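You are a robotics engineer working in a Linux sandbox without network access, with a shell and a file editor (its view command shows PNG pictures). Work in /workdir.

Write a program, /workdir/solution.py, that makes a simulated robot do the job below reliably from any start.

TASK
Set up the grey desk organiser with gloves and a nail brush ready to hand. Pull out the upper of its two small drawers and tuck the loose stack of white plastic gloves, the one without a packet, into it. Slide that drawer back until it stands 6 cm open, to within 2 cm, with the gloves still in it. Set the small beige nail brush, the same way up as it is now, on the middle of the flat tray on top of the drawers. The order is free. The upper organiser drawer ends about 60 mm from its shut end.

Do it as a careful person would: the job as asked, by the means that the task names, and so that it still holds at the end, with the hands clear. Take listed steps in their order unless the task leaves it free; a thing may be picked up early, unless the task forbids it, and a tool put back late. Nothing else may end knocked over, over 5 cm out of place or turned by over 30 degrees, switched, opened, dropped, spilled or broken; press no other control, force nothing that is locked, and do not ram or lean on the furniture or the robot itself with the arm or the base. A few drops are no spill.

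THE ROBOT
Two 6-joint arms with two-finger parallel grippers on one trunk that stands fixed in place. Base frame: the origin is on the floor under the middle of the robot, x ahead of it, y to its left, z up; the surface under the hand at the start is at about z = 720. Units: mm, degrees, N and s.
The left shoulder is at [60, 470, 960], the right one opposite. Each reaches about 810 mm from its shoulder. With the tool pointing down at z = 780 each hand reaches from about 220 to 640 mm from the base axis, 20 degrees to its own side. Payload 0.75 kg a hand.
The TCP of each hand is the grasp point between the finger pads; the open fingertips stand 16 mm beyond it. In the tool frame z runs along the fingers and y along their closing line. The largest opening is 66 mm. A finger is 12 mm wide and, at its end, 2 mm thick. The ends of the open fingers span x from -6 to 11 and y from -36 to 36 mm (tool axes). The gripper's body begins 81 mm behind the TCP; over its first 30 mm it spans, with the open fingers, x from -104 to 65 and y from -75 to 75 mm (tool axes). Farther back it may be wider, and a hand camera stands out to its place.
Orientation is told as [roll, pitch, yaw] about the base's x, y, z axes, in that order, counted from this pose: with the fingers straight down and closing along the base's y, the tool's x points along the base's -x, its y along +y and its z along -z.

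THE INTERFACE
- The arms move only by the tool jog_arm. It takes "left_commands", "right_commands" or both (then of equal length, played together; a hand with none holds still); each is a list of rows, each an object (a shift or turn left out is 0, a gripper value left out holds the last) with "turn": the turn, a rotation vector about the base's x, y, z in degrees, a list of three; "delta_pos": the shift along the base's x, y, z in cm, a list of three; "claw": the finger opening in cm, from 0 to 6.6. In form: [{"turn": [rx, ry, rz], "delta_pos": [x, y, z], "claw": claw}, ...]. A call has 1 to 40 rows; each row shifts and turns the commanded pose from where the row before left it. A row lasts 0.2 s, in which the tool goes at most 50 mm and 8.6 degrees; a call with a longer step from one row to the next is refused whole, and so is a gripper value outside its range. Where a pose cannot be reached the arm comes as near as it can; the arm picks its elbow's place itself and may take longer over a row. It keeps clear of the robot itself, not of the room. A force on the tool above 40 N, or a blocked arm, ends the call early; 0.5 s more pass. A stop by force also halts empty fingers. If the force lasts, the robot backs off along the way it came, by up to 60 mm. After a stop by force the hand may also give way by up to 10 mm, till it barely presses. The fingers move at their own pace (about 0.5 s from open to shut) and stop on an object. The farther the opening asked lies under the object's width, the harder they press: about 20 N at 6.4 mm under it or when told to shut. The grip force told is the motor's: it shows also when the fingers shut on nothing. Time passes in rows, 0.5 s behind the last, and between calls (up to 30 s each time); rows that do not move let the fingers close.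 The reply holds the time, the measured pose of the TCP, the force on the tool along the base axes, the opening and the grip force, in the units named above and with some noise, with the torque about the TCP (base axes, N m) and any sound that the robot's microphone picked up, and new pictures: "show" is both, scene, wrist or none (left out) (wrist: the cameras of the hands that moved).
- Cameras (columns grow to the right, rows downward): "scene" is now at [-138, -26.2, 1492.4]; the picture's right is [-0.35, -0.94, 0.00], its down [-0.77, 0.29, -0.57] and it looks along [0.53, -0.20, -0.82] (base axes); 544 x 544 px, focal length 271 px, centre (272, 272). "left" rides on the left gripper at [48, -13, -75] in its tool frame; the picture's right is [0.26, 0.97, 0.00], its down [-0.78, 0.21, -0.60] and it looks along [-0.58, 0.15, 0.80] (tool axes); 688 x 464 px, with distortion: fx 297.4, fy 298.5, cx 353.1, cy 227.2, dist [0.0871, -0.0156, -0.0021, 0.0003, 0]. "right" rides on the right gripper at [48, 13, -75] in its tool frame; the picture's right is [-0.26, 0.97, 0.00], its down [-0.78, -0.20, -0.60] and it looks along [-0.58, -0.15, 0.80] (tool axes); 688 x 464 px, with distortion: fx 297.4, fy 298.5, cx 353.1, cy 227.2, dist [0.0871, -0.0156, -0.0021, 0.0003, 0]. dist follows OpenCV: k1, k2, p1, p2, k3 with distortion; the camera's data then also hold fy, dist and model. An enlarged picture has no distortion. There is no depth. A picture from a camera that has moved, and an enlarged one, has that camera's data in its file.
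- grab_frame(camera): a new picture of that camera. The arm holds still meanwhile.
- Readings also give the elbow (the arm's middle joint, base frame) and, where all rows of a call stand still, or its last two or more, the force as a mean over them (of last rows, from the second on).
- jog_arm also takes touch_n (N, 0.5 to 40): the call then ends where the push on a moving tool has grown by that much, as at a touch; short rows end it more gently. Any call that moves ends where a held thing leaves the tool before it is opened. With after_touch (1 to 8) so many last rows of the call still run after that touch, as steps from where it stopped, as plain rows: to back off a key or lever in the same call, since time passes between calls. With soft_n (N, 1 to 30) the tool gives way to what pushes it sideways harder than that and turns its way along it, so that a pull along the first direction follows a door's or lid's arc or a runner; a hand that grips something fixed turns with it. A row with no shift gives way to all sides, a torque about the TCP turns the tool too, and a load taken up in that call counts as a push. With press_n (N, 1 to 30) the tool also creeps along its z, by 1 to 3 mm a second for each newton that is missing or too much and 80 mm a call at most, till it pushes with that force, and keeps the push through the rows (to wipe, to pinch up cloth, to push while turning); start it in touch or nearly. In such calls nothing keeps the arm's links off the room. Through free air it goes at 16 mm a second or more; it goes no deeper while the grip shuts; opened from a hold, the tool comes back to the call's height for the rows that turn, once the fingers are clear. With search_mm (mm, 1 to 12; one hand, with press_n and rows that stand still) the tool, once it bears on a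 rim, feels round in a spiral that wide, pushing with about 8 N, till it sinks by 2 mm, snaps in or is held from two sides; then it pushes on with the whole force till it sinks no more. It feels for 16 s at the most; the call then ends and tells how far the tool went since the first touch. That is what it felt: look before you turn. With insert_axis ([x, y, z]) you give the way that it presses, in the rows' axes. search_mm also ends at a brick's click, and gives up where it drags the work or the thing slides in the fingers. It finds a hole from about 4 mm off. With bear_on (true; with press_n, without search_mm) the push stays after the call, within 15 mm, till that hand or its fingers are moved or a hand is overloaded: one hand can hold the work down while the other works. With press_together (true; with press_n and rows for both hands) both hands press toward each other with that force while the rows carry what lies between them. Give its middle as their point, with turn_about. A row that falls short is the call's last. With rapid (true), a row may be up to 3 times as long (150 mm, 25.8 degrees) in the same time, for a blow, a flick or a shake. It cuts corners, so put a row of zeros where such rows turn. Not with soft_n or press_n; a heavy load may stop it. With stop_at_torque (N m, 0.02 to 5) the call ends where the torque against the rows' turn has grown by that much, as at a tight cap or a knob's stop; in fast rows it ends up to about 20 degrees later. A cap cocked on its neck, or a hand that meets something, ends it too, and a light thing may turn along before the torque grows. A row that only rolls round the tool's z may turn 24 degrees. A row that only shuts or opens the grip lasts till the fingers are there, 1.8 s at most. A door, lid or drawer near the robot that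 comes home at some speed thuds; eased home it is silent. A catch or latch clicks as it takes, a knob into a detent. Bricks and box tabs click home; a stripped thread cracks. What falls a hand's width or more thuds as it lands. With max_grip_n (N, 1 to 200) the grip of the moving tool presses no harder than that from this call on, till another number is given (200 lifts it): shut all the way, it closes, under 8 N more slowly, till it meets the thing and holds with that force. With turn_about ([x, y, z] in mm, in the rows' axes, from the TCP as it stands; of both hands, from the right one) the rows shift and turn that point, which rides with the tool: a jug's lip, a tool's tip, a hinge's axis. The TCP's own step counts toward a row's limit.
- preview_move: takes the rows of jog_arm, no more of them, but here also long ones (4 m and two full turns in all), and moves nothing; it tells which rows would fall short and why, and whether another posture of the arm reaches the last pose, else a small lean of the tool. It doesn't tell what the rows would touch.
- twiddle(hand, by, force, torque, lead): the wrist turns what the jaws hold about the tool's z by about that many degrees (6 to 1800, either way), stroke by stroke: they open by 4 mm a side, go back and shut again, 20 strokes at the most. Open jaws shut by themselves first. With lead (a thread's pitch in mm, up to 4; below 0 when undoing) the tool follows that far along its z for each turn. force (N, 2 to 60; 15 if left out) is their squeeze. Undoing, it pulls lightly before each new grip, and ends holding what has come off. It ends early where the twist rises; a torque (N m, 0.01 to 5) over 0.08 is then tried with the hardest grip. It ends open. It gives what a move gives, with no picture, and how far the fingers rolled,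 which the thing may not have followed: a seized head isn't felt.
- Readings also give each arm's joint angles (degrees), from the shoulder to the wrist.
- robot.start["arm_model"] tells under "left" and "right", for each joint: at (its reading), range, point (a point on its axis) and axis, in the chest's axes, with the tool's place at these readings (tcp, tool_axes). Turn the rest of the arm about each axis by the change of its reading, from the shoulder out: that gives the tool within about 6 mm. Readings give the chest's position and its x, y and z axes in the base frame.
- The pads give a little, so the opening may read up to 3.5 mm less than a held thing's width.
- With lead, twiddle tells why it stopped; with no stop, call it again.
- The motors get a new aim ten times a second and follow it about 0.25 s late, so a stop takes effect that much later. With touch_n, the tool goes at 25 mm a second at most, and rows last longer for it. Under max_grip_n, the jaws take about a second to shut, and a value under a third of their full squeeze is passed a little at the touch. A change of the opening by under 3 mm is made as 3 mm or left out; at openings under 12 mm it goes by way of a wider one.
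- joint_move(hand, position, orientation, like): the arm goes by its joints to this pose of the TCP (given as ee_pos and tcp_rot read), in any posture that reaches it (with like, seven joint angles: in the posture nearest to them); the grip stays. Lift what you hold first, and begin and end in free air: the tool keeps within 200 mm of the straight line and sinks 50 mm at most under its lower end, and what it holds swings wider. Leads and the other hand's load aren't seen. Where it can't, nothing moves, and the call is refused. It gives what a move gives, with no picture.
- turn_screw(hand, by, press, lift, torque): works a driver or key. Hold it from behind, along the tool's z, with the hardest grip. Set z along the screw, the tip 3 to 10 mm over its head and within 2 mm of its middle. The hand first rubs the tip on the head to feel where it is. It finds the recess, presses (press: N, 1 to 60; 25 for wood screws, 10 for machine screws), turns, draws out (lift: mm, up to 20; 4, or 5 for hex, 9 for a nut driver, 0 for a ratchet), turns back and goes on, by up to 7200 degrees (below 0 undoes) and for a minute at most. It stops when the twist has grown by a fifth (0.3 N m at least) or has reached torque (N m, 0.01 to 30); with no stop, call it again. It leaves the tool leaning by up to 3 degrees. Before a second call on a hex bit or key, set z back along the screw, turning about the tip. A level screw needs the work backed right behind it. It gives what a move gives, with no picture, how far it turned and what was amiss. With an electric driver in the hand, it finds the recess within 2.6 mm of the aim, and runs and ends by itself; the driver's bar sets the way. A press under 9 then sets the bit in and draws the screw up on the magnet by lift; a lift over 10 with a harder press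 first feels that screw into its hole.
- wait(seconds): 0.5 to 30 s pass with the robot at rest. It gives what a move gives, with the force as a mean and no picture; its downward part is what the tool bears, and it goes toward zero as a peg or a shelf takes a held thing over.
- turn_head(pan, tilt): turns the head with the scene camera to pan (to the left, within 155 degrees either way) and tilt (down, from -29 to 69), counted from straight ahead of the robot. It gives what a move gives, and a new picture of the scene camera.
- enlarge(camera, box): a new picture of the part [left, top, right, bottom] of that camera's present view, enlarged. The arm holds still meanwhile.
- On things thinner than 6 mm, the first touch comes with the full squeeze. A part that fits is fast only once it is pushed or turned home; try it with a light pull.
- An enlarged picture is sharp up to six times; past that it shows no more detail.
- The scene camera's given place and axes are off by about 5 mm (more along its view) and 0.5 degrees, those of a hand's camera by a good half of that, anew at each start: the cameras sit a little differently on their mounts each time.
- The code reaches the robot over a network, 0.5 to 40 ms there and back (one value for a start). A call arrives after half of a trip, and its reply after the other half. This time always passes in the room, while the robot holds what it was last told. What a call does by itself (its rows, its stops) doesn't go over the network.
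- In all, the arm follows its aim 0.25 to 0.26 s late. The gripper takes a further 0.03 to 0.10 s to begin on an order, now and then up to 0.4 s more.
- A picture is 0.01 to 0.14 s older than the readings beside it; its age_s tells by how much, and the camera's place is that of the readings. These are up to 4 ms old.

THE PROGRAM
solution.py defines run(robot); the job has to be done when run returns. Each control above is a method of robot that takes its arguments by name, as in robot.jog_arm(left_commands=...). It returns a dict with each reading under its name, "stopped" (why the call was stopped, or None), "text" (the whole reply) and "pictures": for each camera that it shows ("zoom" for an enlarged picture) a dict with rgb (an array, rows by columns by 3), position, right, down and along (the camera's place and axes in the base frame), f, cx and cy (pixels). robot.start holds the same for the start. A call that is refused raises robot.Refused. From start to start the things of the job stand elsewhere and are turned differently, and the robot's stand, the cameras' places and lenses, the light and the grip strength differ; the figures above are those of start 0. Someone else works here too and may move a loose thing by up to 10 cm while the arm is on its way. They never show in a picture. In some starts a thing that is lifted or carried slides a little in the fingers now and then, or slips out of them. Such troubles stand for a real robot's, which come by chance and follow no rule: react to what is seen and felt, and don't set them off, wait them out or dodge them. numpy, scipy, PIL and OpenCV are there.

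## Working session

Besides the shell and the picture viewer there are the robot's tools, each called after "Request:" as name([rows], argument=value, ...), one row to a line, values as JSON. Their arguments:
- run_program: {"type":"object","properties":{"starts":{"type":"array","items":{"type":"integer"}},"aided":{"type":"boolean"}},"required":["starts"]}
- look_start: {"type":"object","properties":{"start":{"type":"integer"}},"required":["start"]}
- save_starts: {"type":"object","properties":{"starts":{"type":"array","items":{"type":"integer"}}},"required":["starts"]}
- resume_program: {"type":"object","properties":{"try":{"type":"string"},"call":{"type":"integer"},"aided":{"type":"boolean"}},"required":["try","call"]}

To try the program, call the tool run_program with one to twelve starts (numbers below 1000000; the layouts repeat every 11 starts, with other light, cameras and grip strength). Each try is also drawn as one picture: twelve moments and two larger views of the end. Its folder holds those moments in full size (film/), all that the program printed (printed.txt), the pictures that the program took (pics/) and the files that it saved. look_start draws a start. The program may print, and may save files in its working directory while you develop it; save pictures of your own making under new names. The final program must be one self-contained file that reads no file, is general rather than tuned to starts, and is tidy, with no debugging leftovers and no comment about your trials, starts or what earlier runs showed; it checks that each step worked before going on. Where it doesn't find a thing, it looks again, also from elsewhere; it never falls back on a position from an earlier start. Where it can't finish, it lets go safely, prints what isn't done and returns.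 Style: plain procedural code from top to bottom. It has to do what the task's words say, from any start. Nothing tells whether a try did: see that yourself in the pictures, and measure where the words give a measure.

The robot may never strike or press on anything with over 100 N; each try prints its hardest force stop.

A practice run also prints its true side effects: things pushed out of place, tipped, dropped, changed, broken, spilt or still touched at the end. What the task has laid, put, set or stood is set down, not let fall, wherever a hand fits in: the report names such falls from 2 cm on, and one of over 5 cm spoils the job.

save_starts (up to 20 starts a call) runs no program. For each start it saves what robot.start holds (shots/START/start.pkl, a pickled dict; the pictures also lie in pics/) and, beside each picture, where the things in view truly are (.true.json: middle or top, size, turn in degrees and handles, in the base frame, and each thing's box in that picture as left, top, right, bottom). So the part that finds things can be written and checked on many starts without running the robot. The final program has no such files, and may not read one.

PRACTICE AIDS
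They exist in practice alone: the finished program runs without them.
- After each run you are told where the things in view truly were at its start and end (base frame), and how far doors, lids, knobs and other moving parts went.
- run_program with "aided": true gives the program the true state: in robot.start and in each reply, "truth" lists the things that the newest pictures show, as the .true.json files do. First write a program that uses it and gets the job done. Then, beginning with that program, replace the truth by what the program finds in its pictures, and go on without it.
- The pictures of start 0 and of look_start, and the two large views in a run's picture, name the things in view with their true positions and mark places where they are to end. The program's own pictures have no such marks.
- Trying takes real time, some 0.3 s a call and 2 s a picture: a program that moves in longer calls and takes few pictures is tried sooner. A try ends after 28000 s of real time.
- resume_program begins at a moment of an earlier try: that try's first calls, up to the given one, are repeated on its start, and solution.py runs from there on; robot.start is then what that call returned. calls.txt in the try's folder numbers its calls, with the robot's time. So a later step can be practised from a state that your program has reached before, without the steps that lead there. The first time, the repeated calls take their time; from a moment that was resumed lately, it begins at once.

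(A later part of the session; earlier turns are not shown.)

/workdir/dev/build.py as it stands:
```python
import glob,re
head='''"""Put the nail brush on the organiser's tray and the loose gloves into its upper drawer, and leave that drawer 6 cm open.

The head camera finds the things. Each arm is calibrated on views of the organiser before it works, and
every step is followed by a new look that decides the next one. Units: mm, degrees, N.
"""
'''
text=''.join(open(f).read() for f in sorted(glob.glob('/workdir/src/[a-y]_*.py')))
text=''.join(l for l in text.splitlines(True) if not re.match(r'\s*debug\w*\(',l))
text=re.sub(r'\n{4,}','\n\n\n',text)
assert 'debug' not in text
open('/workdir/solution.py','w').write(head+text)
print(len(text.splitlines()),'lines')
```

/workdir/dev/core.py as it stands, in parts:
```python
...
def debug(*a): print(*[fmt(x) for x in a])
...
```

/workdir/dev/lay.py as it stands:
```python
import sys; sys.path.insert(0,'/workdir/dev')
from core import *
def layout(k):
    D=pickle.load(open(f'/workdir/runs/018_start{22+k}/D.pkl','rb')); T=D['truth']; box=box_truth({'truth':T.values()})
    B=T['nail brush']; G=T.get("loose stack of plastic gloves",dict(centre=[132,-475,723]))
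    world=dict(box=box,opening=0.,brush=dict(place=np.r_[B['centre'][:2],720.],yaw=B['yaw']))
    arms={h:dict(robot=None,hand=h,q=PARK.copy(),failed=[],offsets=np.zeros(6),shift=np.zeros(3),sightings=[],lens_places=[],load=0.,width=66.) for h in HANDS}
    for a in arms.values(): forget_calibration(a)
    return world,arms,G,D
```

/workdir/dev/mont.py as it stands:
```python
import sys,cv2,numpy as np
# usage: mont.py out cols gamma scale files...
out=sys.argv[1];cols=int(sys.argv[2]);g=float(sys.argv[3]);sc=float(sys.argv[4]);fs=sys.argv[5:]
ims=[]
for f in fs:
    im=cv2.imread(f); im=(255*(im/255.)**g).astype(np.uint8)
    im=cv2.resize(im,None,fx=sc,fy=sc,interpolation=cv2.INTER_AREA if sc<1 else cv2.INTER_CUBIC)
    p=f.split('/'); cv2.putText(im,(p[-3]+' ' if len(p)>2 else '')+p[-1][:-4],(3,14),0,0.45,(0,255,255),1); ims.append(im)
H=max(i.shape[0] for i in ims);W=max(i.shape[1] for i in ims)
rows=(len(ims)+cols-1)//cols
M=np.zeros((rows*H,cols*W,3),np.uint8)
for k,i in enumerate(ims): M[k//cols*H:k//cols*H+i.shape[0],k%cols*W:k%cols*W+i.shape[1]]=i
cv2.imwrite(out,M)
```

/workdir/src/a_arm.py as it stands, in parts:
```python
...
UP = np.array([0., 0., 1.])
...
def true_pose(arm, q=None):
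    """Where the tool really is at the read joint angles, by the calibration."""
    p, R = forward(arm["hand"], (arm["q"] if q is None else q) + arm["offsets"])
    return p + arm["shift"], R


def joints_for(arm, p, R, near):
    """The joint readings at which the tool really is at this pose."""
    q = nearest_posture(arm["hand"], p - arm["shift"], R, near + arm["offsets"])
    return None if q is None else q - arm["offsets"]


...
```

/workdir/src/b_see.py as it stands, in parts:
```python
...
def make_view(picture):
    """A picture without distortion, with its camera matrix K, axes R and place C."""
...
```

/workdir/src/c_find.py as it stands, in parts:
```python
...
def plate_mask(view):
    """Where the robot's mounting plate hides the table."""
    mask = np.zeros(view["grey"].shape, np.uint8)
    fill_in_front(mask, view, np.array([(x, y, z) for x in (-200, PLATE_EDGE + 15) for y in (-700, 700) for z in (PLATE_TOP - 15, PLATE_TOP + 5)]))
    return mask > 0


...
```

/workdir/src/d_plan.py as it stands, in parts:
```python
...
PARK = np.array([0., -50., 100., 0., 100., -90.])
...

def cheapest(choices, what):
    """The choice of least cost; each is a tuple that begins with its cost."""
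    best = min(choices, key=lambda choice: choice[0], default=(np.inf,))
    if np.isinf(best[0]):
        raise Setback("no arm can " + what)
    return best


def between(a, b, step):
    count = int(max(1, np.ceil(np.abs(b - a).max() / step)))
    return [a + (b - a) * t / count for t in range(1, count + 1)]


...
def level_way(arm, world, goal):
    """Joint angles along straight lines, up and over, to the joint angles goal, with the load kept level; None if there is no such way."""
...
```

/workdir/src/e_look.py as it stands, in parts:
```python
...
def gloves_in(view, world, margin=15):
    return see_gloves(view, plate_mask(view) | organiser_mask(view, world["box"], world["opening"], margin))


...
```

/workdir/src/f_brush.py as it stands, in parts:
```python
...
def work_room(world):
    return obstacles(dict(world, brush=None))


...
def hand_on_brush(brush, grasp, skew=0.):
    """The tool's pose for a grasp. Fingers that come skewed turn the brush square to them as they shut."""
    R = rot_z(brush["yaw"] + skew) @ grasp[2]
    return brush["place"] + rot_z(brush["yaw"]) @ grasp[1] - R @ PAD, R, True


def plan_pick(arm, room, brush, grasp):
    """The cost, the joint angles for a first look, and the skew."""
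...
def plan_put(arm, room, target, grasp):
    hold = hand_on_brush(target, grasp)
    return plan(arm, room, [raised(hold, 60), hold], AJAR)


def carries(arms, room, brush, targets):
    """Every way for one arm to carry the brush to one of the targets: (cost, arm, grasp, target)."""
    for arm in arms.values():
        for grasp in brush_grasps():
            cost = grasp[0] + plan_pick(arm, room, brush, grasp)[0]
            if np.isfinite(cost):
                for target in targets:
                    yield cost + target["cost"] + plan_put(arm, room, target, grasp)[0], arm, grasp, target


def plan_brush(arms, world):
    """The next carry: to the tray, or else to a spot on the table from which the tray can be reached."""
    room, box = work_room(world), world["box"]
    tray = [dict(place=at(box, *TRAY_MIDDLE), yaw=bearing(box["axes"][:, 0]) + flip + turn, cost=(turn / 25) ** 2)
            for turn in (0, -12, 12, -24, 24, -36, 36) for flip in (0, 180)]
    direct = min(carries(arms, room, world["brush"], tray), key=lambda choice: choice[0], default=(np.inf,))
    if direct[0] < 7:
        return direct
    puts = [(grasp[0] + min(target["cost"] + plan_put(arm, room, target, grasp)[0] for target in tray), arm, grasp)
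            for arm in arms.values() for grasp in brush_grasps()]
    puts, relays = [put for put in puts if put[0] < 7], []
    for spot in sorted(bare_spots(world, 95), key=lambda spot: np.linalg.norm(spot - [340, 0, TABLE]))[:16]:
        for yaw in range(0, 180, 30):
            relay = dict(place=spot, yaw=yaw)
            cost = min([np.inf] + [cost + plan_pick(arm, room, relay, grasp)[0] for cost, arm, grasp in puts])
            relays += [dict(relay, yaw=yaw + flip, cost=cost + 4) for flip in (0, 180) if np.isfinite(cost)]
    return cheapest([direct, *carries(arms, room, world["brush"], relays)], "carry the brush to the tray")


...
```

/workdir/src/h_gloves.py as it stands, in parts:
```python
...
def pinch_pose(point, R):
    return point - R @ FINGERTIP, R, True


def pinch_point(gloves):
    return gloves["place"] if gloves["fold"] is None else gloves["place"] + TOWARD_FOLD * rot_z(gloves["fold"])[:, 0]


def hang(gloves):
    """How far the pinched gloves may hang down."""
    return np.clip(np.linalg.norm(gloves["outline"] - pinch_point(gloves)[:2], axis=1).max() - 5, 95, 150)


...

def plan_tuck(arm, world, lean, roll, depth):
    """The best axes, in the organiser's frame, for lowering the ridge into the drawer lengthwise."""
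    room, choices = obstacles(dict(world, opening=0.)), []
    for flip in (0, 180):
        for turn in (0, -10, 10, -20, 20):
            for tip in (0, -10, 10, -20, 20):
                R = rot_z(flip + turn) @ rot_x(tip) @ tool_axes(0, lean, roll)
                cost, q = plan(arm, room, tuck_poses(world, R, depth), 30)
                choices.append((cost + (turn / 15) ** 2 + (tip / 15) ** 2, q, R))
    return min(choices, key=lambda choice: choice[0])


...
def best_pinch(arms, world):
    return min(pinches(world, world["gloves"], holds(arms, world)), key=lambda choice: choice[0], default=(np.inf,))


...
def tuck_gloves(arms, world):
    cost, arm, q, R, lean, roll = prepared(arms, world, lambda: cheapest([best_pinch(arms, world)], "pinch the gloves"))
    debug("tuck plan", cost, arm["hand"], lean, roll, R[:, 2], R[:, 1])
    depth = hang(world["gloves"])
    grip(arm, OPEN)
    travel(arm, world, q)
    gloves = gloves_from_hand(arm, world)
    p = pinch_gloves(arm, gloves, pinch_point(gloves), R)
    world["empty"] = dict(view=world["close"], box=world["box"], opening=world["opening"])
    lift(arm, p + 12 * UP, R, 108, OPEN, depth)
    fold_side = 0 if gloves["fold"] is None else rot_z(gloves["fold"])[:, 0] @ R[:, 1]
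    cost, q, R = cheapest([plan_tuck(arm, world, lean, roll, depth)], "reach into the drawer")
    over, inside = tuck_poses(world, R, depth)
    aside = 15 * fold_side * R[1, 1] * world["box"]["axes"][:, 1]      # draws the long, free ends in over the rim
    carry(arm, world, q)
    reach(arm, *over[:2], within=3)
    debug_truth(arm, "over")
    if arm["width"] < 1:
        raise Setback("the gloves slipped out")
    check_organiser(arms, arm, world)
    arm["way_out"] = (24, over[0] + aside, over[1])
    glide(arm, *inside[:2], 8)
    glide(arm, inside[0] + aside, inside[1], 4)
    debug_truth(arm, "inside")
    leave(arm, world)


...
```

```bash
cd /workdir/dev; cat > t7.py <<'E'
from lay import *
import core
for k in range(11):
    world,arms,G,D=layout(k); box=world['box']; v=make_view(D['scene']); v['hidden']=plate_mask(v); world['scene']=v; world.update(missed_lips=0,tucked=False)
    world['gloves']=gloves_in(v,world) or gloves_in(D['wrist'][0],world)
    for a in arms.values(): a['sightings']=[1]
    while True:
        c,a,g,t=plan_brush(arms,world); cp,q,skew=plan_pick(a,work_room(world),world['brush'],g)
        p,R,_=hand_on_brush(world['brush'],g,skew); q0=joints_for(a,p+75*UP,R,q); q1=plan_put(a,work_room(world),t,g)[1]
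        a.update(q=q0,load=50.,width=35); w=level_way(a,dict(world,brush=None),q1)
        tilt=max(np.degrees(np.arccos(np.clip((true_pose(a,q)[1]@R.T)[2,2],-1,1))) for q in between(q0,q1,3))
        debug(k,'brush',c,a['hand'],g[2][2,2],g[1],skew,q0.round(),q1.round(),'way',w and len(w),'tilt',tilt)
        a.update(q=PARK,load=0.,width=66); world['brush']=t
        if t['place'][2]>800: break
    world['opening']=141
    if k in (1,7): world['gloves']=dict(world['gloves'],place=world['gloves']['place']+[0,100,0],outline=world['gloves']['outline']+[0,100])
    if k==6: continue
    c,a,q,R,lean,roll=best_pinch(arms,world); d=hang(world['gloves'])
    q0=joints_for(a,pinch_pose(pinch_point(world['gloves']),R)[0]+120*UP,R,q); q1=plan_tuck(a,world,lean,roll,d)[1]
    a.update(q=q0,load=d,width=6); w=level_way(a,world,q1)
    debug(k,'   gloves',c,a['hand'],lean,q0.round(),q1.round(),'way',w and len(w))
E
python t7.py
```

```text
0 brush 4.29 left -1.00 [0.,0.,25.] 0 [47.,44.,69.,0.,67.,39.] [62.,42.,75.,-0.,63.,2.] way 9 tilt 0.00
0 brush 0.28 right -0.91 [0.,0.,25.] 0 [56.,41.,78.,27.,53.,101.] [37.,35.,71.,-17.,56.,-135.] way None tilt 37.70
0    gloves 1.75 right 12 [30.,8.,123.,7.,59.,27.] [48.,15.,97.,-10.,60.,-128.] way 31
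1 brush 2.34 left -0.81 [-22.,0.,25.] 0 [27.,42.,82.,26.,83.,38.] [34.,43.,60.,-18.,44.,-148.] way None tilt 40.31
1    gloves 2.68 left 24 [69.,46.,60.,-23.,62.,65.] [44.,27.,80.,-20.,57.,53.] way 14
2 brush 5.46 right -0.67 [0.,0.,25.] 15 [51.,28.,118.,123.,20.,39.] [42.,41.,70.,-49.,41.,-108.] way None tilt 76.83
2    gloves 0.16 right 0 [30.,7.,123.,0.,50.,30.] [43.,33.,67.,0.,80.,-137.] way 30
3 brush 4.37 left -0.81 [22.,-0.,25.] 0 [44.,34.,96.,15.,83.,19.] [50.,48.,51.,-20.,49.,-145.] way 31 tilt 33.41
3    gloves 0.74 right 12 [12.,2.,132.,3.,58.,9.] [56.,32.,70.,-5.,63.,-121.] way 30
4 brush 2.21 right -0.98 [0.,0.,25.] 0 [43.,53.,51.,10.,68.,-56.] [30.,37.,65.,-6.,69.,32.] way 16 tilt 3.11
4    gloves 0.87 right 12 [12.,3.,130.,3.,59.,11.] [43.,9.,105.,-10.,57.,-132.] way 31
5 brush 4.96 right -0.81 [22.,-0.,25.] -15 [46.,54.,57.,31.,44.,124.] [35.,32.,80.,-31.,41.,-126.] way None tilt 61.87
5    gloves 0.30 right 12 [11.,8.,123.,3.,61.,10.] [41.,18.,92.,-9.,61.,-136.] way 31
6 brush 0.07 right -0.98 [0.,0.,25.] 0 [20.,26.,103.,13.,58.,-126.] [-4.,31.,74.,-9.,66.,44.] way 31 tilt 9.97
7 brush 6.81 left -0.67 [-22.,0.,25.] -15 [35.,35.,102.,-84.,30.,-66.] [38.,44.,64.,-45.,40.,-115.] way 11 tilt 1.99
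7    gloves 3.09 left 24 [68.,48.,57.,-22.,63.,65.] [43.,28.,78.,-19.,57.,52.] way 14
8 brush 0.52 right -0.91 [0.,0.,25.] 0 [53.,39.,82.,21.,74.,48.] [39.,38.,65.,-17.,59.,-134.] way 31 tilt 26.09
8    gloves 0.65 right 12 [23.,5.,127.,6.,59.,-160.] [49.,19.,90.,-10.,63.,53.] way 30
9 brush 1.70 left -0.81 [0.,0.,25.] 0 [35.,28.,108.,18.,77.,21.] [47.,45.,57.,-26.,51.,-133.] way 32 tilt 31.57
9    gloves 2.28 right 12 [32.,8.,123.,8.,59.,28.] [58.,37.,64.,0.,56.,-120.] way 31
10 brush 2.89 right -0.81 [-22.,0.,25.] 0 [54.,47.,70.,37.,73.,66.] [48.,41.,63.,-20.,44.,-146.] way None tilt 48.97
10    gloves 0.82 right 12 [23.,5.,128.,5.,59.,19.] [56.,32.,71.,-5.,62.,-121.] way 30
```

```bash
cd /workdir; python - <<'E'
def sub(p,a,b,n=1):
    s=open(p).read(); assert s.count(a)>=1,(p,a); open(p,'w').write(s.replace(a,b) if n==0 else s.replace(a,b,n))
sub('src/f_brush.py','''            cost = grasp[0] + plan_pick(arm, room, brush, grasp)[0]
            if np.isfinite(cost):
                for target in targets:
                    yield cost + target["cost"] + plan_put(arm, room, target, grasp)[0], arm, grasp, target
''','''            cost, start, _ = plan_pick(arm, room, brush, grasp)
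            for target in targets if np.isfinite(cost) else ():
                more, end = plan_put(arm, room, target, grasp)
                if np.isfinite(more):
                    yield grasp[0] + cost + target["cost"] + more + twist(start, end), arm, grasp, target
''')
sub('src/d_plan.py','''def cheapest(''','''def twist(start, end):
    """The cost of carrying something from these joint angles to those."""
    return np.abs(end - start).max() / 200 + (start[4] * end[4] < 0)


def cheapest(''')
sub('src/h_gloves.py','''def plan_tuck(arm, world, lean, roll, depth):''','''def plan_tuck(arm, world, lean, roll, depth, start=None):''')
sub('src/h_gloves.py','''                choices.append((cost + (turn / 15) ** 2 + (tip / 15) ** 2, q, R))''','''                cost += 0 if start is None or q is None else twist(start, q)
                choices.append((cost + (turn / 15) ** 2 + (tip / 15) ** 2, q, R))''')
sub('src/h_gloves.py','''[plan_tuck(arm, world, lean, roll, depth)], "reach into''','''[plan_tuck(arm, world, lean, roll, depth, arm["q"])], "reach into''')
sub('dev/t7.py','plan_tuck(a,world,lean,roll,d)','plan_tuck(a,world,lean,roll,d,q0)')
E
cd dev; python t7.py
```

```text
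0 brush 4.40 left -1.00 [0.,0.,25.] 0 [47.,44.,69.,0.,67.,39.] [62.,42.,75.,-0.,63.,62.] way 7 tilt 0.00
0 brush 0.53 right -0.91 [0.,0.,25.] 0 [72.,43.,74.,-27.,58.,85.] [37.,36.,69.,-17.,57.,43.] way 18 tilt 1.22
0    gloves 1.75 right 12 [30.,8.,123.,7.,59.,27.] [48.,15.,97.,-10.,60.,-128.] way 31
1 brush 3.28 left -0.81 [-22.,0.,25.] 0 [27.,42.,82.,26.,83.,38.] [34.,43.,60.,-18.,44.,-148.] way None tilt 40.31
1    gloves 2.68 left 24 [69.,46.,60.,-23.,62.,65.] [44.,27.,80.,-20.,57.,53.] way 14
2 brush 6.23 right -0.91 [-22.,0.,25.] 0 [58.,25.,107.,1.,24.,-2.] [36.,44.,53.,-11.,61.,28.] way 15 tilt 1.03
2    gloves 0.16 right 0 [30.,7.,123.,0.,50.,30.] [42.,35.,64.,0.,81.,42.] way 12
3 brush 5.20 left -0.81 [22.,-0.,25.] 0 [44.,34.,96.,15.,83.,19.] [50.,48.,51.,-20.,49.,-145.] way 31 tilt 33.41
3    gloves 0.74 right 12 [12.,2.,132.,3.,58.,9.] [56.,32.,70.,-5.,63.,-121.] way 30
4 brush 2.67 right -0.98 [0.,0.,25.] 0 [43.,53.,51.,10.,68.,-56.] [30.,37.,65.,-6.,69.,32.] way 16 tilt 3.11
4    gloves 0.87 right 12 [12.,3.,130.,3.,59.,11.] [43.,9.,105.,-10.,57.,-132.] way 31
5 brush 6.20 right -0.81 [22.,-0.,25.] -15 [46.,54.,57.,31.,44.,124.] [35.,32.,80.,-31.,41.,-126.] way None tilt 61.87
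5    gloves 0.30 right 12 [11.,8.,123.,3.,61.,10.] [41.,18.,92.,-9.,61.,-136.] way 31
6 brush 0.25 right -0.98 [0.,0.,25.] 0 [31.,21.,111.,-16.,45.,-96.] [-3.,30.,76.,-9.,65.,-135.] way 16 tilt 0.25
7 brush 7.09 left -0.67 [-22.,0.,25.] -15 [35.,35.,102.,-84.,30.,-66.] [38.,44.,64.,-45.,40.,-115.] way 11 tilt 1.99
7    gloves 3.09 left 24 [68.,48.,57.,-22.,63.,65.] [43.,28.,78.,-19.,57.,52.] way 14
8 brush 1.41 right -0.91 [0.,0.,25.] 0 [53.,38.,83.,21.,73.,-131.] [37.,37.,66.,-12.,55.,30.] way 28 tilt 18.79
8    gloves 0.65 right 12 [23.,5.,127.,6.,59.,-160.] [42.,30.,73.,8.,86.,-139.] way 12
9 brush 2.48 left -0.81 [0.,0.,25.] 0 [35.,28.,108.,18.,77.,21.] [47.,45.,57.,-26.,51.,-133.] way 32 tilt 31.57
9    gloves 2.28 right 12 [32.,8.,123.,8.,59.,28.] [58.,37.,64.,0.,56.,-120.] way 31
10 brush 3.93 right -0.81 [-22.,0.,25.] 0 [54.,47.,70.,37.,73.,66.] [50.,45.,56.,-27.,52.,-130.] way None tilt 44.89
10    gloves 0.82 right 12 [23.,5.,128.,5.,59.,19.] [56.,32.,71.,-5.,62.,-121.] way 30
```

```bash
cd /workdir; sed -i 's/    if direct\[0\] < 7:/    if direct[0] < 8.5:/' src/f_brush.py; python dev/build.py; cp solution.py /tmp/built.py
```

```text
1776 lines
```

Request:
run_program(starts=[100,101,102,103,104,105,106,107,108,109,110])

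```text
start 100: the program ran to its end; ended at 342 s after 249 calls; force stops 0; side effects: none; picture: runs/036_start100/film.png
truly, at the start (base frame, mm): upper organiser drawer middle [642.0, 138.0, 789.0], slid to 0.0 (shut 0.0, open 145.0); loose stack of plastic gloves middle [329.0, -143.0, 723.0], its own corners [[272.0, -76.0, 722.0], [270.0, -209.0, 723.0], [409.0, -199.0, 723.0], [389.0, -68.0, 722.0]], 100% lying open; nail brush middle [365.0, 195.0, 737.0], turned -160.0 degrees; top tray of the organiser top [647.0, 138.0, 826.0], turned -90.0 degrees; desk organiser middle [647.0, 50.0, 776.0], turned -90.0 degrees; lower organiser drawer middle [642.0, 138.0, 739.0], slid to 0.0 (shut 0.0, open 145.0)
truly, at the end (base frame, mm): upper organiser drawer middle [579.0, 138.0, 789.0], slid to 64.0 (shut 0.0, open 145.0); loose stack of plastic gloves middle [558.0, 141.0, 789.0], its own corners [[530.0, 182.0, 789.0], [496.0, 95.0, 782.0], [635.0, 99.0, 784.0], [606.0, 181.0, 782.0]], 88% lying open; upper drawer top [580.0, 138.0, 778.0], turned -90.0 degrees; nail brush middle [649.0, 136.0, 843.0], turned -12.0 degrees; top tray of the organiser top [648.0, 138.0, 826.0], turned -90.0 degrees
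truly, parts that move: upper organiser drawer slides from 0 (shut) to 145 (open) mm: 0 at the start, 0 to 143.5 on the way, 64 at the end; lower organiser drawer slides from 0 (shut) to 145 (open) mm: 0 at the start, 0 to 0.4 on the way, 0.4 at the end
Not done: the gloves are not in the upper drawer; a part of the gloves hangs out of the drawer.

start 101: the program ran to its end; ended at 217 s after 159 calls; force stops 0; side effects: none; picture: runs/036_start101/film.png
truly, at the start (base frame, mm): upper organiser drawer middle [595.0, -122.0, 789.0], slid to 0.0 (shut 0.0, open 145.0); loose stack of plastic gloves middle [329.0, -293.0, 723.0], its own corners [[272.0, -226.0, 722.0], [270.0, -359.0, 723.0], [409.0, -349.0, 723.0], [389.0, -218.0, 722.0]], 100% lying open; nail brush middle [327.0, -42.0, 737.0], turned 59.0 degrees; top tray of the organiser top [600.0, -122.0, 826.0], turned -90.0 degrees; desk organiser middle [600.0, -210.0, 776.0], turned -90.0 degrees; lower organiser drawer middle [595.0, -122.0, 739.0], slid to 0.0 (shut 0.0, open 145.0)
truly, at the end (base frame, mm): upper organiser drawer middle [537.0, -123.0, 789.0], slid to 60.5 (shut 0.0, open 145.0); loose stack of plastic gloves middle [520.0, -134.0, 791.0], its own corners [[466.0, -167.0, 782.0], [455.0, -165.0, 786.0], [594.0, -163.0, 785.0], [583.0, -164.0, 782.0]], 73% lying open; upper drawer top [538.0, -123.0, 778.0], turned -90.0 degrees; nail brush middle [604.0, -124.0, 843.0], turned 1.0 degrees; top tray of the organiser top [602.0, -123.0, 826.0], turned -90.0 degrees
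truly, parts that move: upper organiser drawer slides from 0 (shut) to 145 (open) mm: 0 at the start, 0 to 145 on the way, 60.5 at the end; lower organiser drawer slides from 0 (shut) to 145 (open) mm: 0 at the start, 0 to 0 on the way, 0 at the end
Done.

start 102: the program ran to its end; ended at 241 s after 165 calls; force stops 0; side effects: none; picture: runs/036_start102/film.png
truly, at the start (base frame, mm): upper organiser drawer middle [545.0, -15.0, 789.0], slid to 0.0 (shut 0.0, open 145.0); loose stack of plastic gloves middle [279.0, -393.0, 723.0], its own corners [[222.0, -326.0, 722.0], [219.0, -459.0, 723.0], [359.0, -449.0, 723.0], [339.0, -318.0, 722.0]], 100% lying open; nail brush middle [245.0, 206.0, 737.0], turned -19.0 degrees; top tray of the organiser top [550.0, -15.0, 826.0], turned -90.0 degrees; desk organiser middle [550.0, -103.0, 776.0], turned -90.0 degrees; lower organiser drawer middle [545.0, -15.0, 739.0], slid to 0.0 (shut 0.0, open 145.0); packet of large gloves middle [461.0, 292.0, 723.0], its own corners [[348.0, 199.0, 721.0], [463.0, 205.0, 720.0], [463.0, 380.0, 720.0], [349.0, 384.0, 726.0]], 75% lying open
truly, at the end (base frame, mm): upper organiser drawer middle [486.0, -15.0, 789.0], slid to 60.8 (shut 0.0, open 145.0); loose stack of plastic gloves middle [478.0, -6.0, 792.0], its own corners [[520.0, -12.0, 781.0], [528.0, 28.0, 798.0], [403.0, 8.0, 783.0], [449.0, 30.0, 812.0]], 70% lying open; upper drawer top [487.0, -15.0, 778.0], turned -90.0 degrees; nail brush middle [552.0, -17.0, 843.0], turned 155.0 degrees; top tray of the organiser top [552.0, -15.0, 826.0], turned -90.0 degrees
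truly, parts that move: upper organiser drawer slides from 0 (shut) to 145 (open) mm: 0 at the start, 0 to 145 on the way, 60.8 at the end; lower organiser drawer slides from 0 (shut) to 145 (open) mm: 0 at the start, 0 to 0.1 on the way, 0.1 at the end
Done.

start 103: the program ran to its end; ended at 212 s after 151 calls; force stops 0; side effects: none; picture: runs/036_start103/film.png
truly, at the start (base frame, mm): upper organiser drawer middle [545.0, -211.0, 789.0], slid to 0.0 (shut 0.0, open 145.0); loose stack of plastic gloves middle [279.0, -393.0, 723.0], its own corners [[222.0, -326.0, 722.0], [220.0, -459.0, 723.0], [359.0, -449.0, 723.0], [339.0, -318.0, 722.0]], 100% lying open; nail brush middle [474.0, -49.0, 737.0], turned 95.0 degrees; top tray of the organiser top [550.0, -211.0, 826.0], turned -90.0 degrees; packet of large gloves middle [461.0, 292.0, 723.0], its own corners [[347.0, 200.0, 721.0], [463.0, 205.0, 720.0], [463.0, 380.0, 720.0], [349.0, 384.0, 726.0]], 75% lying open; desk organiser middle [550.0, -299.0, 776.0], turned -90.0 degrees
truly, at the end (base frame, mm): upper organiser drawer middle [490.0, -211.0, 789.0], slid to 56.8 (shut 0.0, open 145.0); loose stack of plastic gloves middle [474.0, -200.0, 791.0], its own corners [[486.0, -226.0, 781.0], [534.0, -167.0, 788.0], [407.0, -194.0, 795.0], [407.0, -173.0, 782.0]], 68% lying open; upper drawer top [491.0, -211.0, 778.0], turned -90.0 degrees; nail brush middle [556.0, -212.0, 843.0], turned 0.0 degrees; top tray of the organiser top [552.0, -211.0, 826.0], turned -90.0 degrees
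truly, parts that move: upper organiser drawer slides from 0 (shut) to 145 (open) mm: 0 at the start, 0 to 139.8 on the way, 56.8 at the end; lower organiser drawer slides from 0 (shut) to 145 (open) mm: 0 at the start, 0 to 0.5 on the way, 0.5 at the end
Done.

start 104: the program ran to its end; ended at 216 s after 155 calls; force stops 0; side effects: none; picture: runs/036_start104/film.png
truly, at the start (base frame, mm): upper organiser drawer middle [595.0, -189.0, 789.0], slid to 0.0 (shut 0.0, open 145.0); loose stack of plastic gloves middle [329.0, -393.0, 723.0], its own corners [[272.0, -326.0, 722.0], [270.0, -459.0, 723.0], [409.0, -449.0, 723.0], [389.0, -318.0, 722.0]], 100% lying open; nail brush middle [456.0, 75.0, 737.0], turned -81.0 degrees; top tray of the organiser top [600.0, -189.0, 826.0], turned -90.0 degrees; desk organiser middle [600.0, -277.0, 776.0], turned -90.0 degrees; lower organiser drawer middle [595.0, -189.0, 739.0], slid to 0.0 (shut 0.0, open 145.0)
truly, at the end (base frame, mm): upper organiser drawer middle [537.0, -189.0, 789.0], slid to 58.4 (shut 0.0, open 145.0); loose stack of plastic gloves middle [526.0, -181.0, 790.0], its own corners [[585.0, -145.0, 783.0], [582.0, -145.0, 789.0], [453.0, -158.0, 802.0], [469.0, -145.0, 793.0]], 78% lying open; nail brush middle [605.0, -188.0, 843.0], turned -175.0 degrees; top tray of the organiser top [600.0, -189.0, 826.0], turned -90.0 degrees
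truly, parts that move: upper organiser drawer slides from 0 (shut) to 145 (open) mm: 0 at the start, 0 to 140.4 on the way, 58.4 at the end; lower organiser drawer slides from 0 (shut) to 145 (open) mm: 0 at the start, 0 to 0.1 on the way, 0.1 at the end
Done.

start 105: the program ran to its end; ended at 323 s after 225 calls; force stops 1, the hardest at 40 N; side effects: none; picture: runs/036_start105/film.png
truly, at the start (base frame, mm): upper organiser drawer middle [578.0, -525.0, 789.0], slid to 0.0 (shut 0.0, open 145.0); nail brush middle [426.0, -303.0, 737.0], turned 138.0 degrees; top tray of the organiser top [582.0, -528.0, 826.0], turned -135.0 degrees; desk organiser middle [520.0, -590.0, 776.0], turned -135.0 degrees; lower organiser drawer middle [578.0, -525.0, 739.0], slid to 0.0 (shut 0.0, open 145.0)
truly, at the end (base frame, mm): upper organiser drawer middle [533.0, -480.0, 789.0], slid to 64.0 (shut 0.0, open 145.0); loose stack of plastic gloves middle [523.0, -470.0, 790.0], its own corners [[525.0, -417.0, 784.0], [447.0, -447.0, 790.0], [540.0, -545.0, 782.0], [601.0, -497.0, 791.0]], 81% lying open; upper drawer top [533.0, -481.0, 778.0], turned -135.0 degrees; nail brush middle [580.0, -529.0, 843.0], turned 135.0 degrees; top tray of the organiser top [582.0, -529.0, 826.0], turned -135.0 degrees
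truly, parts that move: upper organiser drawer slides from 0 (shut) to 145 (open) mm: 0 at the start, 0 to 145 on the way, 64 at the end; lower organiser drawer slides from 0 (shut) to 145 (open) mm: 0 at the start, 0 to 0.4 on the way, 0.4 at the end
Setback: the right arm was stopped: stopped in row 1 (right hand): the force on the tool passed its limit at 40 N (the readings are from after the stop); the commanded pose is now the measured one
Done.

start 106: the program ran to its end; ended at 289 s after 211 calls; force stops 0; side effects: none; picture: runs/036_start106/film.png
truly, at the start (base frame, mm): upper organiser drawer middle [651.0, 138.0, 789.0], slid to 0.0 (shut 0.0, open 145.0); loose stack of plastic gloves middle [329.0, -143.0, 723.0], its own corners [[272.0, -76.0, 722.0], [270.0, -209.0, 723.0], [409.0, -199.0, 723.0], [389.0, -68.0, 722.0]], 100% lying open; nail brush middle [581.0, 253.0, 737.0], turned 22.0 degrees; top tray of the organiser top [656.0, 138.0, 826.0], turned -90.0 degrees; lower organiser drawer middle [651.0, 138.0, 739.0], slid to 0.0 (shut 0.0, open 145.0)
truly, at the end (base frame, mm): upper organiser drawer middle [590.0, 138.0, 789.0], slid to 63.4 (shut 0.0, open 145.0); loose stack of plastic gloves middle [569.0, 140.0, 789.0], its own corners [[518.0, 183.0, 782.0], [512.0, 96.0, 787.0], [645.0, 107.0, 796.0], [594.0, 182.0, 782.0]], 85% lying open; upper drawer top [591.0, 138.0, 778.0], turned -90.0 degrees; nail brush middle [658.0, 138.0, 843.0], turned -1.0 degrees; top tray of the organiser top [658.0, 138.0, 826.0], turned -90.0 degrees
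truly, parts that move: upper organiser drawer slides from 0 (shut) to 145 (open) mm: 0 at the start, 0 to 142.2 on the way, 63.4 at the end; lower organiser drawer slides from 0 (shut) to 145 (open) mm: 0 at the start, 0 to 0.1 on the way, 0.1 at the end
Done.

start 107: the program ran to its end; ended at 230 s after 154 calls; force stops 0; side effects: none; picture: runs/036_start107/film.png
truly, at the start (base frame, mm): upper organiser drawer middle [545.0, -139.0, 789.0], slid to 0.0 (shut 0.0, open 145.0); loose stack of plastic gloves middle [279.0, -343.0, 723.0], its own corners [[222.0, -276.0, 722.0], [220.0, -409.0, 723.0], [359.0, -399.0, 723.0], [339.0, -268.0, 722.0]], 100% lying open; nail brush middle [275.0, -73.0, 737.0], turned -4.0 degrees; top tray of the organiser top [550.0, -139.0, 826.0], turned -90.0 degrees; desk organiser middle [550.0, -227.0, 776.0], turned -90.0 degrees; lower organiser drawer middle [545.0, -139.0, 739.0], slid to 0.0 (shut 0.0, open 145.0)
truly, at the end (base frame, mm): upper organiser drawer middle [483.0, -140.0, 789.0], slid to 63.1 (shut 0.0, open 145.0); loose stack of plastic gloves middle [469.0, -131.0, 792.0], its own corners [[478.0, -97.0, 807.0], [533.0, -96.0, 787.0], [400.0, -105.0, 803.0], [400.0, -150.0, 785.0]], 76% lying open; upper drawer top [484.0, -140.0, 778.0], turned -90.0 degrees; nail brush middle [552.0, -138.0, 843.0], turned -180.0 degrees; top tray of the organiser top [551.0, -140.0, 826.0], turned -90.0 degrees
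truly, parts that move: upper organiser drawer slides from 0 (shut) to 145 (open) mm: 0 at the start, 0 to 145 on the way, 63.1 at the end; lower organiser drawer slides from 0 (shut) to 145 (open) mm: 0 at the start, 0 to 0.4 on the way, 0.4 at the end
Done.

start 108: the program ran to its end; ended at 260 s after 173 calls; force stops 0; side effects: none; picture: runs/036_start108/film.png
truly, at the start (base frame, mm): upper organiser drawer middle [545.0, 44.0, 789.0], slid to 0.0 (shut 0.0, open 145.0); loose stack of plastic gloves middle [279.0, -293.0, 723.0], its own corners [[222.0, -226.0, 722.0], [220.0, -359.0, 723.0], [359.0, -349.0, 723.0], [339.0, -218.0, 722.0]], 100% lying open; nail brush middle [269.0, 247.0, 737.0], turned 175.0 degrees; top tray of the organiser top [550.0, 44.0, 826.0], turned -90.0 degrees; desk organiser middle [550.0, -44.0, 776.0], turned -90.0 degrees; lower organiser drawer middle [545.0, 44.0, 739.0], slid to 0.0 (shut 0.0, open 145.0); packet of large gloves middle [461.0, 392.0, 723.0], its own corners [[347.0, 300.0, 721.0], [463.0, 305.0, 720.0], [463.0, 480.0, 720.0], [349.0, 484.0, 726.0]], 75% lying open
truly, at the end (base frame, mm): upper organiser drawer middle [483.0, 43.0, 789.0], slid to 64.1 (shut 0.0, open 145.0); loose stack of plastic gloves middle [476.0, 56.0, 792.0], its own corners [[521.0, 88.0, 801.0], [533.0, 83.0, 802.0], [400.0, 71.0, 788.0], [487.0, 36.0, 782.0]], 62% lying open; upper drawer top [484.0, 43.0, 778.0], turned -90.0 degrees; nail brush middle [553.0, 44.0, 843.0], turned -13.0 degrees; top tray of the organiser top [552.0, 43.0, 826.0], turned -90.0 degrees
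truly, parts that move: upper organiser drawer slides from 0 (shut) to 145 (open) mm: 0 at the start, 0 to 145 on the way, 64.1 at the end; lower organiser drawer slides from 0 (shut) to 145 (open) mm: 0 at the start, 0 to 0.3 on the way, 0.3 at the end
Done.

start 109: the program ran to its end; ended at 216 s after 154 calls; force stops 0; side effects: none; picture: runs/036_start109/film.png
truly, at the start (base frame, mm): upper organiser drawer middle [545.0, -17.0, 789.0], slid to 0.0 (shut 0.0, open 145.0); loose stack of plastic gloves middle [279.0, -343.0, 723.0], its own corners [[222.0, -276.0, 722.0], [219.0, -409.0, 723.0], [359.0, -399.0, 723.0], [339.0, -268.0, 722.0]], 100% lying open; nail brush middle [240.0, 20.0, 737.0], turned 154.0 degrees; top tray of the organiser top [550.0, -17.0, 826.0], turned -90.0 degrees; lower organiser drawer middle [545.0, -17.0, 739.0], slid to 0.0 (shut 0.0, open 145.0); desk organiser middle [550.0, -105.0, 776.0], turned -90.0 degrees; packet of large gloves middle [461.0, 342.0, 723.0], its own corners [[348.0, 249.0, 721.0], [463.0, 255.0, 720.0], [463.0, 430.0, 720.0], [349.0, 434.0, 726.0]], 75% lying open
truly, at the end (base frame, mm): upper organiser drawer middle [486.0, -17.0, 789.0], slid to 60.1 (shut 0.0, open 145.0); loose stack of plastic gloves middle [474.0, -12.0, 792.0], its own corners [[485.0, -62.0, 782.0], [538.0, 25.0, 782.0], [403.0, 19.0, 793.0], [416.0, 25.0, 782.0]], 67% lying open; upper drawer top [487.0, -17.0, 778.0], turned -90.0 degrees; nail brush middle [554.0, -15.0, 843.0], turned 12.0 degrees; top tray of the organiser top [551.0, -17.0, 826.0], turned -90.0 degrees
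truly, parts that move: upper organiser drawer slides from 0 (shut) to 145 (open) mm: 0 at the start, 0 to 143.2 on the way, 60.1 at the end; lower organiser drawer slides from 0 (shut) to 145 (open) mm: 0 at the start, 0 to 0.4 on the way, 0.4 at the end
Done.

start 110: the program ran to its end; ended at 304 s after 191 calls; force stops 0; side effects: none; picture: runs/036_start110/film.png
truly, at the start (base frame, mm): upper organiser drawer middle [545.0, -163.0, 789.0], slid to 0.0 (shut 0.0, open 145.0); loose stack of plastic gloves middle [279.0, -293.0, 723.0], its own corners [[222.0, -226.0, 722.0], [220.0, -359.0, 723.0], [359.0, -349.0, 723.0], [339.0, -218.0, 722.0]], 100% lying open; nail brush middle [415.0, 83.0, 737.0], turned 172.0 degrees; top tray of the organiser top [550.0, -163.0, 826.0], turned -90.0 degrees; desk organiser middle [550.0, -251.0, 776.0], turned -90.0 degrees; lower organiser drawer middle [545.0, -163.0, 739.0], slid to 0.0 (shut 0.0, open 145.0); pen middle [538.0, -615.0, 725.0], turned -84.0 degrees; pen middle [568.0, -610.0, 725.0], turned -94.0 degrees; glue stick middle [650.0, -572.0, 768.0], turned -70.0 degrees
truly, at the end (base frame, mm): upper organiser drawer middle [483.0, -164.0, 789.0], slid to 60.4 (shut 0.0, open 145.0); loose stack of plastic gloves middle [474.0, -158.0, 791.0], its own corners [[508.0, -183.0, 781.0], [525.0, -119.0, 786.0], [400.0, -136.0, 782.0], [441.0, -120.0, 792.0]], 71% lying open; upper drawer top [484.0, -164.0, 778.0], turned -90.0 degrees; nail brush middle [555.0, -164.0, 843.0], turned -180.0 degrees; top tray of the organiser top [548.0, -164.0, 826.0], turned -90.0 degrees
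truly, parts that move: upper organiser drawer slides from 0 (shut) to 145 (open) mm: 0 at the start, 0 to 145 on the way, 60.4 at the end; lower organiser drawer slides from 0 (shut) to 145 (open) mm: 0 at the start, 0 to 0.2 on the way, 0.2 at the end
Done.
```

```bash
cd /workdir; d=runs/036_start100; for s in $(ls $d/pics/*_scene.png | tail -n 6); do ls $d/pics/*_zoom.png | awk -v s=$s '$0>s' | head -n 1; done > /tmp/l.txt; cat /tmp/l.txt; python dev/mont.py /tmp/m.png 3 0.8 0.8 $(cat /tmp/l.txt); grep -c . $d/calls.txt; cat dev/pic.py
```

```text
runs/036_start100/pics/168_zoom.png
runs/036_start100/pics/190_zoom.png
runs/036_start100/pics/229_zoom.png
runs/036_start100/pics/245_zoom.png
runs/036_start100/pics/265_zoom.png
runs/036_start100/pics/281_zoom.png
249
from lay import *
import json
def load_pic(path):
    j=json.load(open(path[:-4]+'.json')); j['rgb']=cv2.imread(path)[...,::-1].copy()
    return j
```

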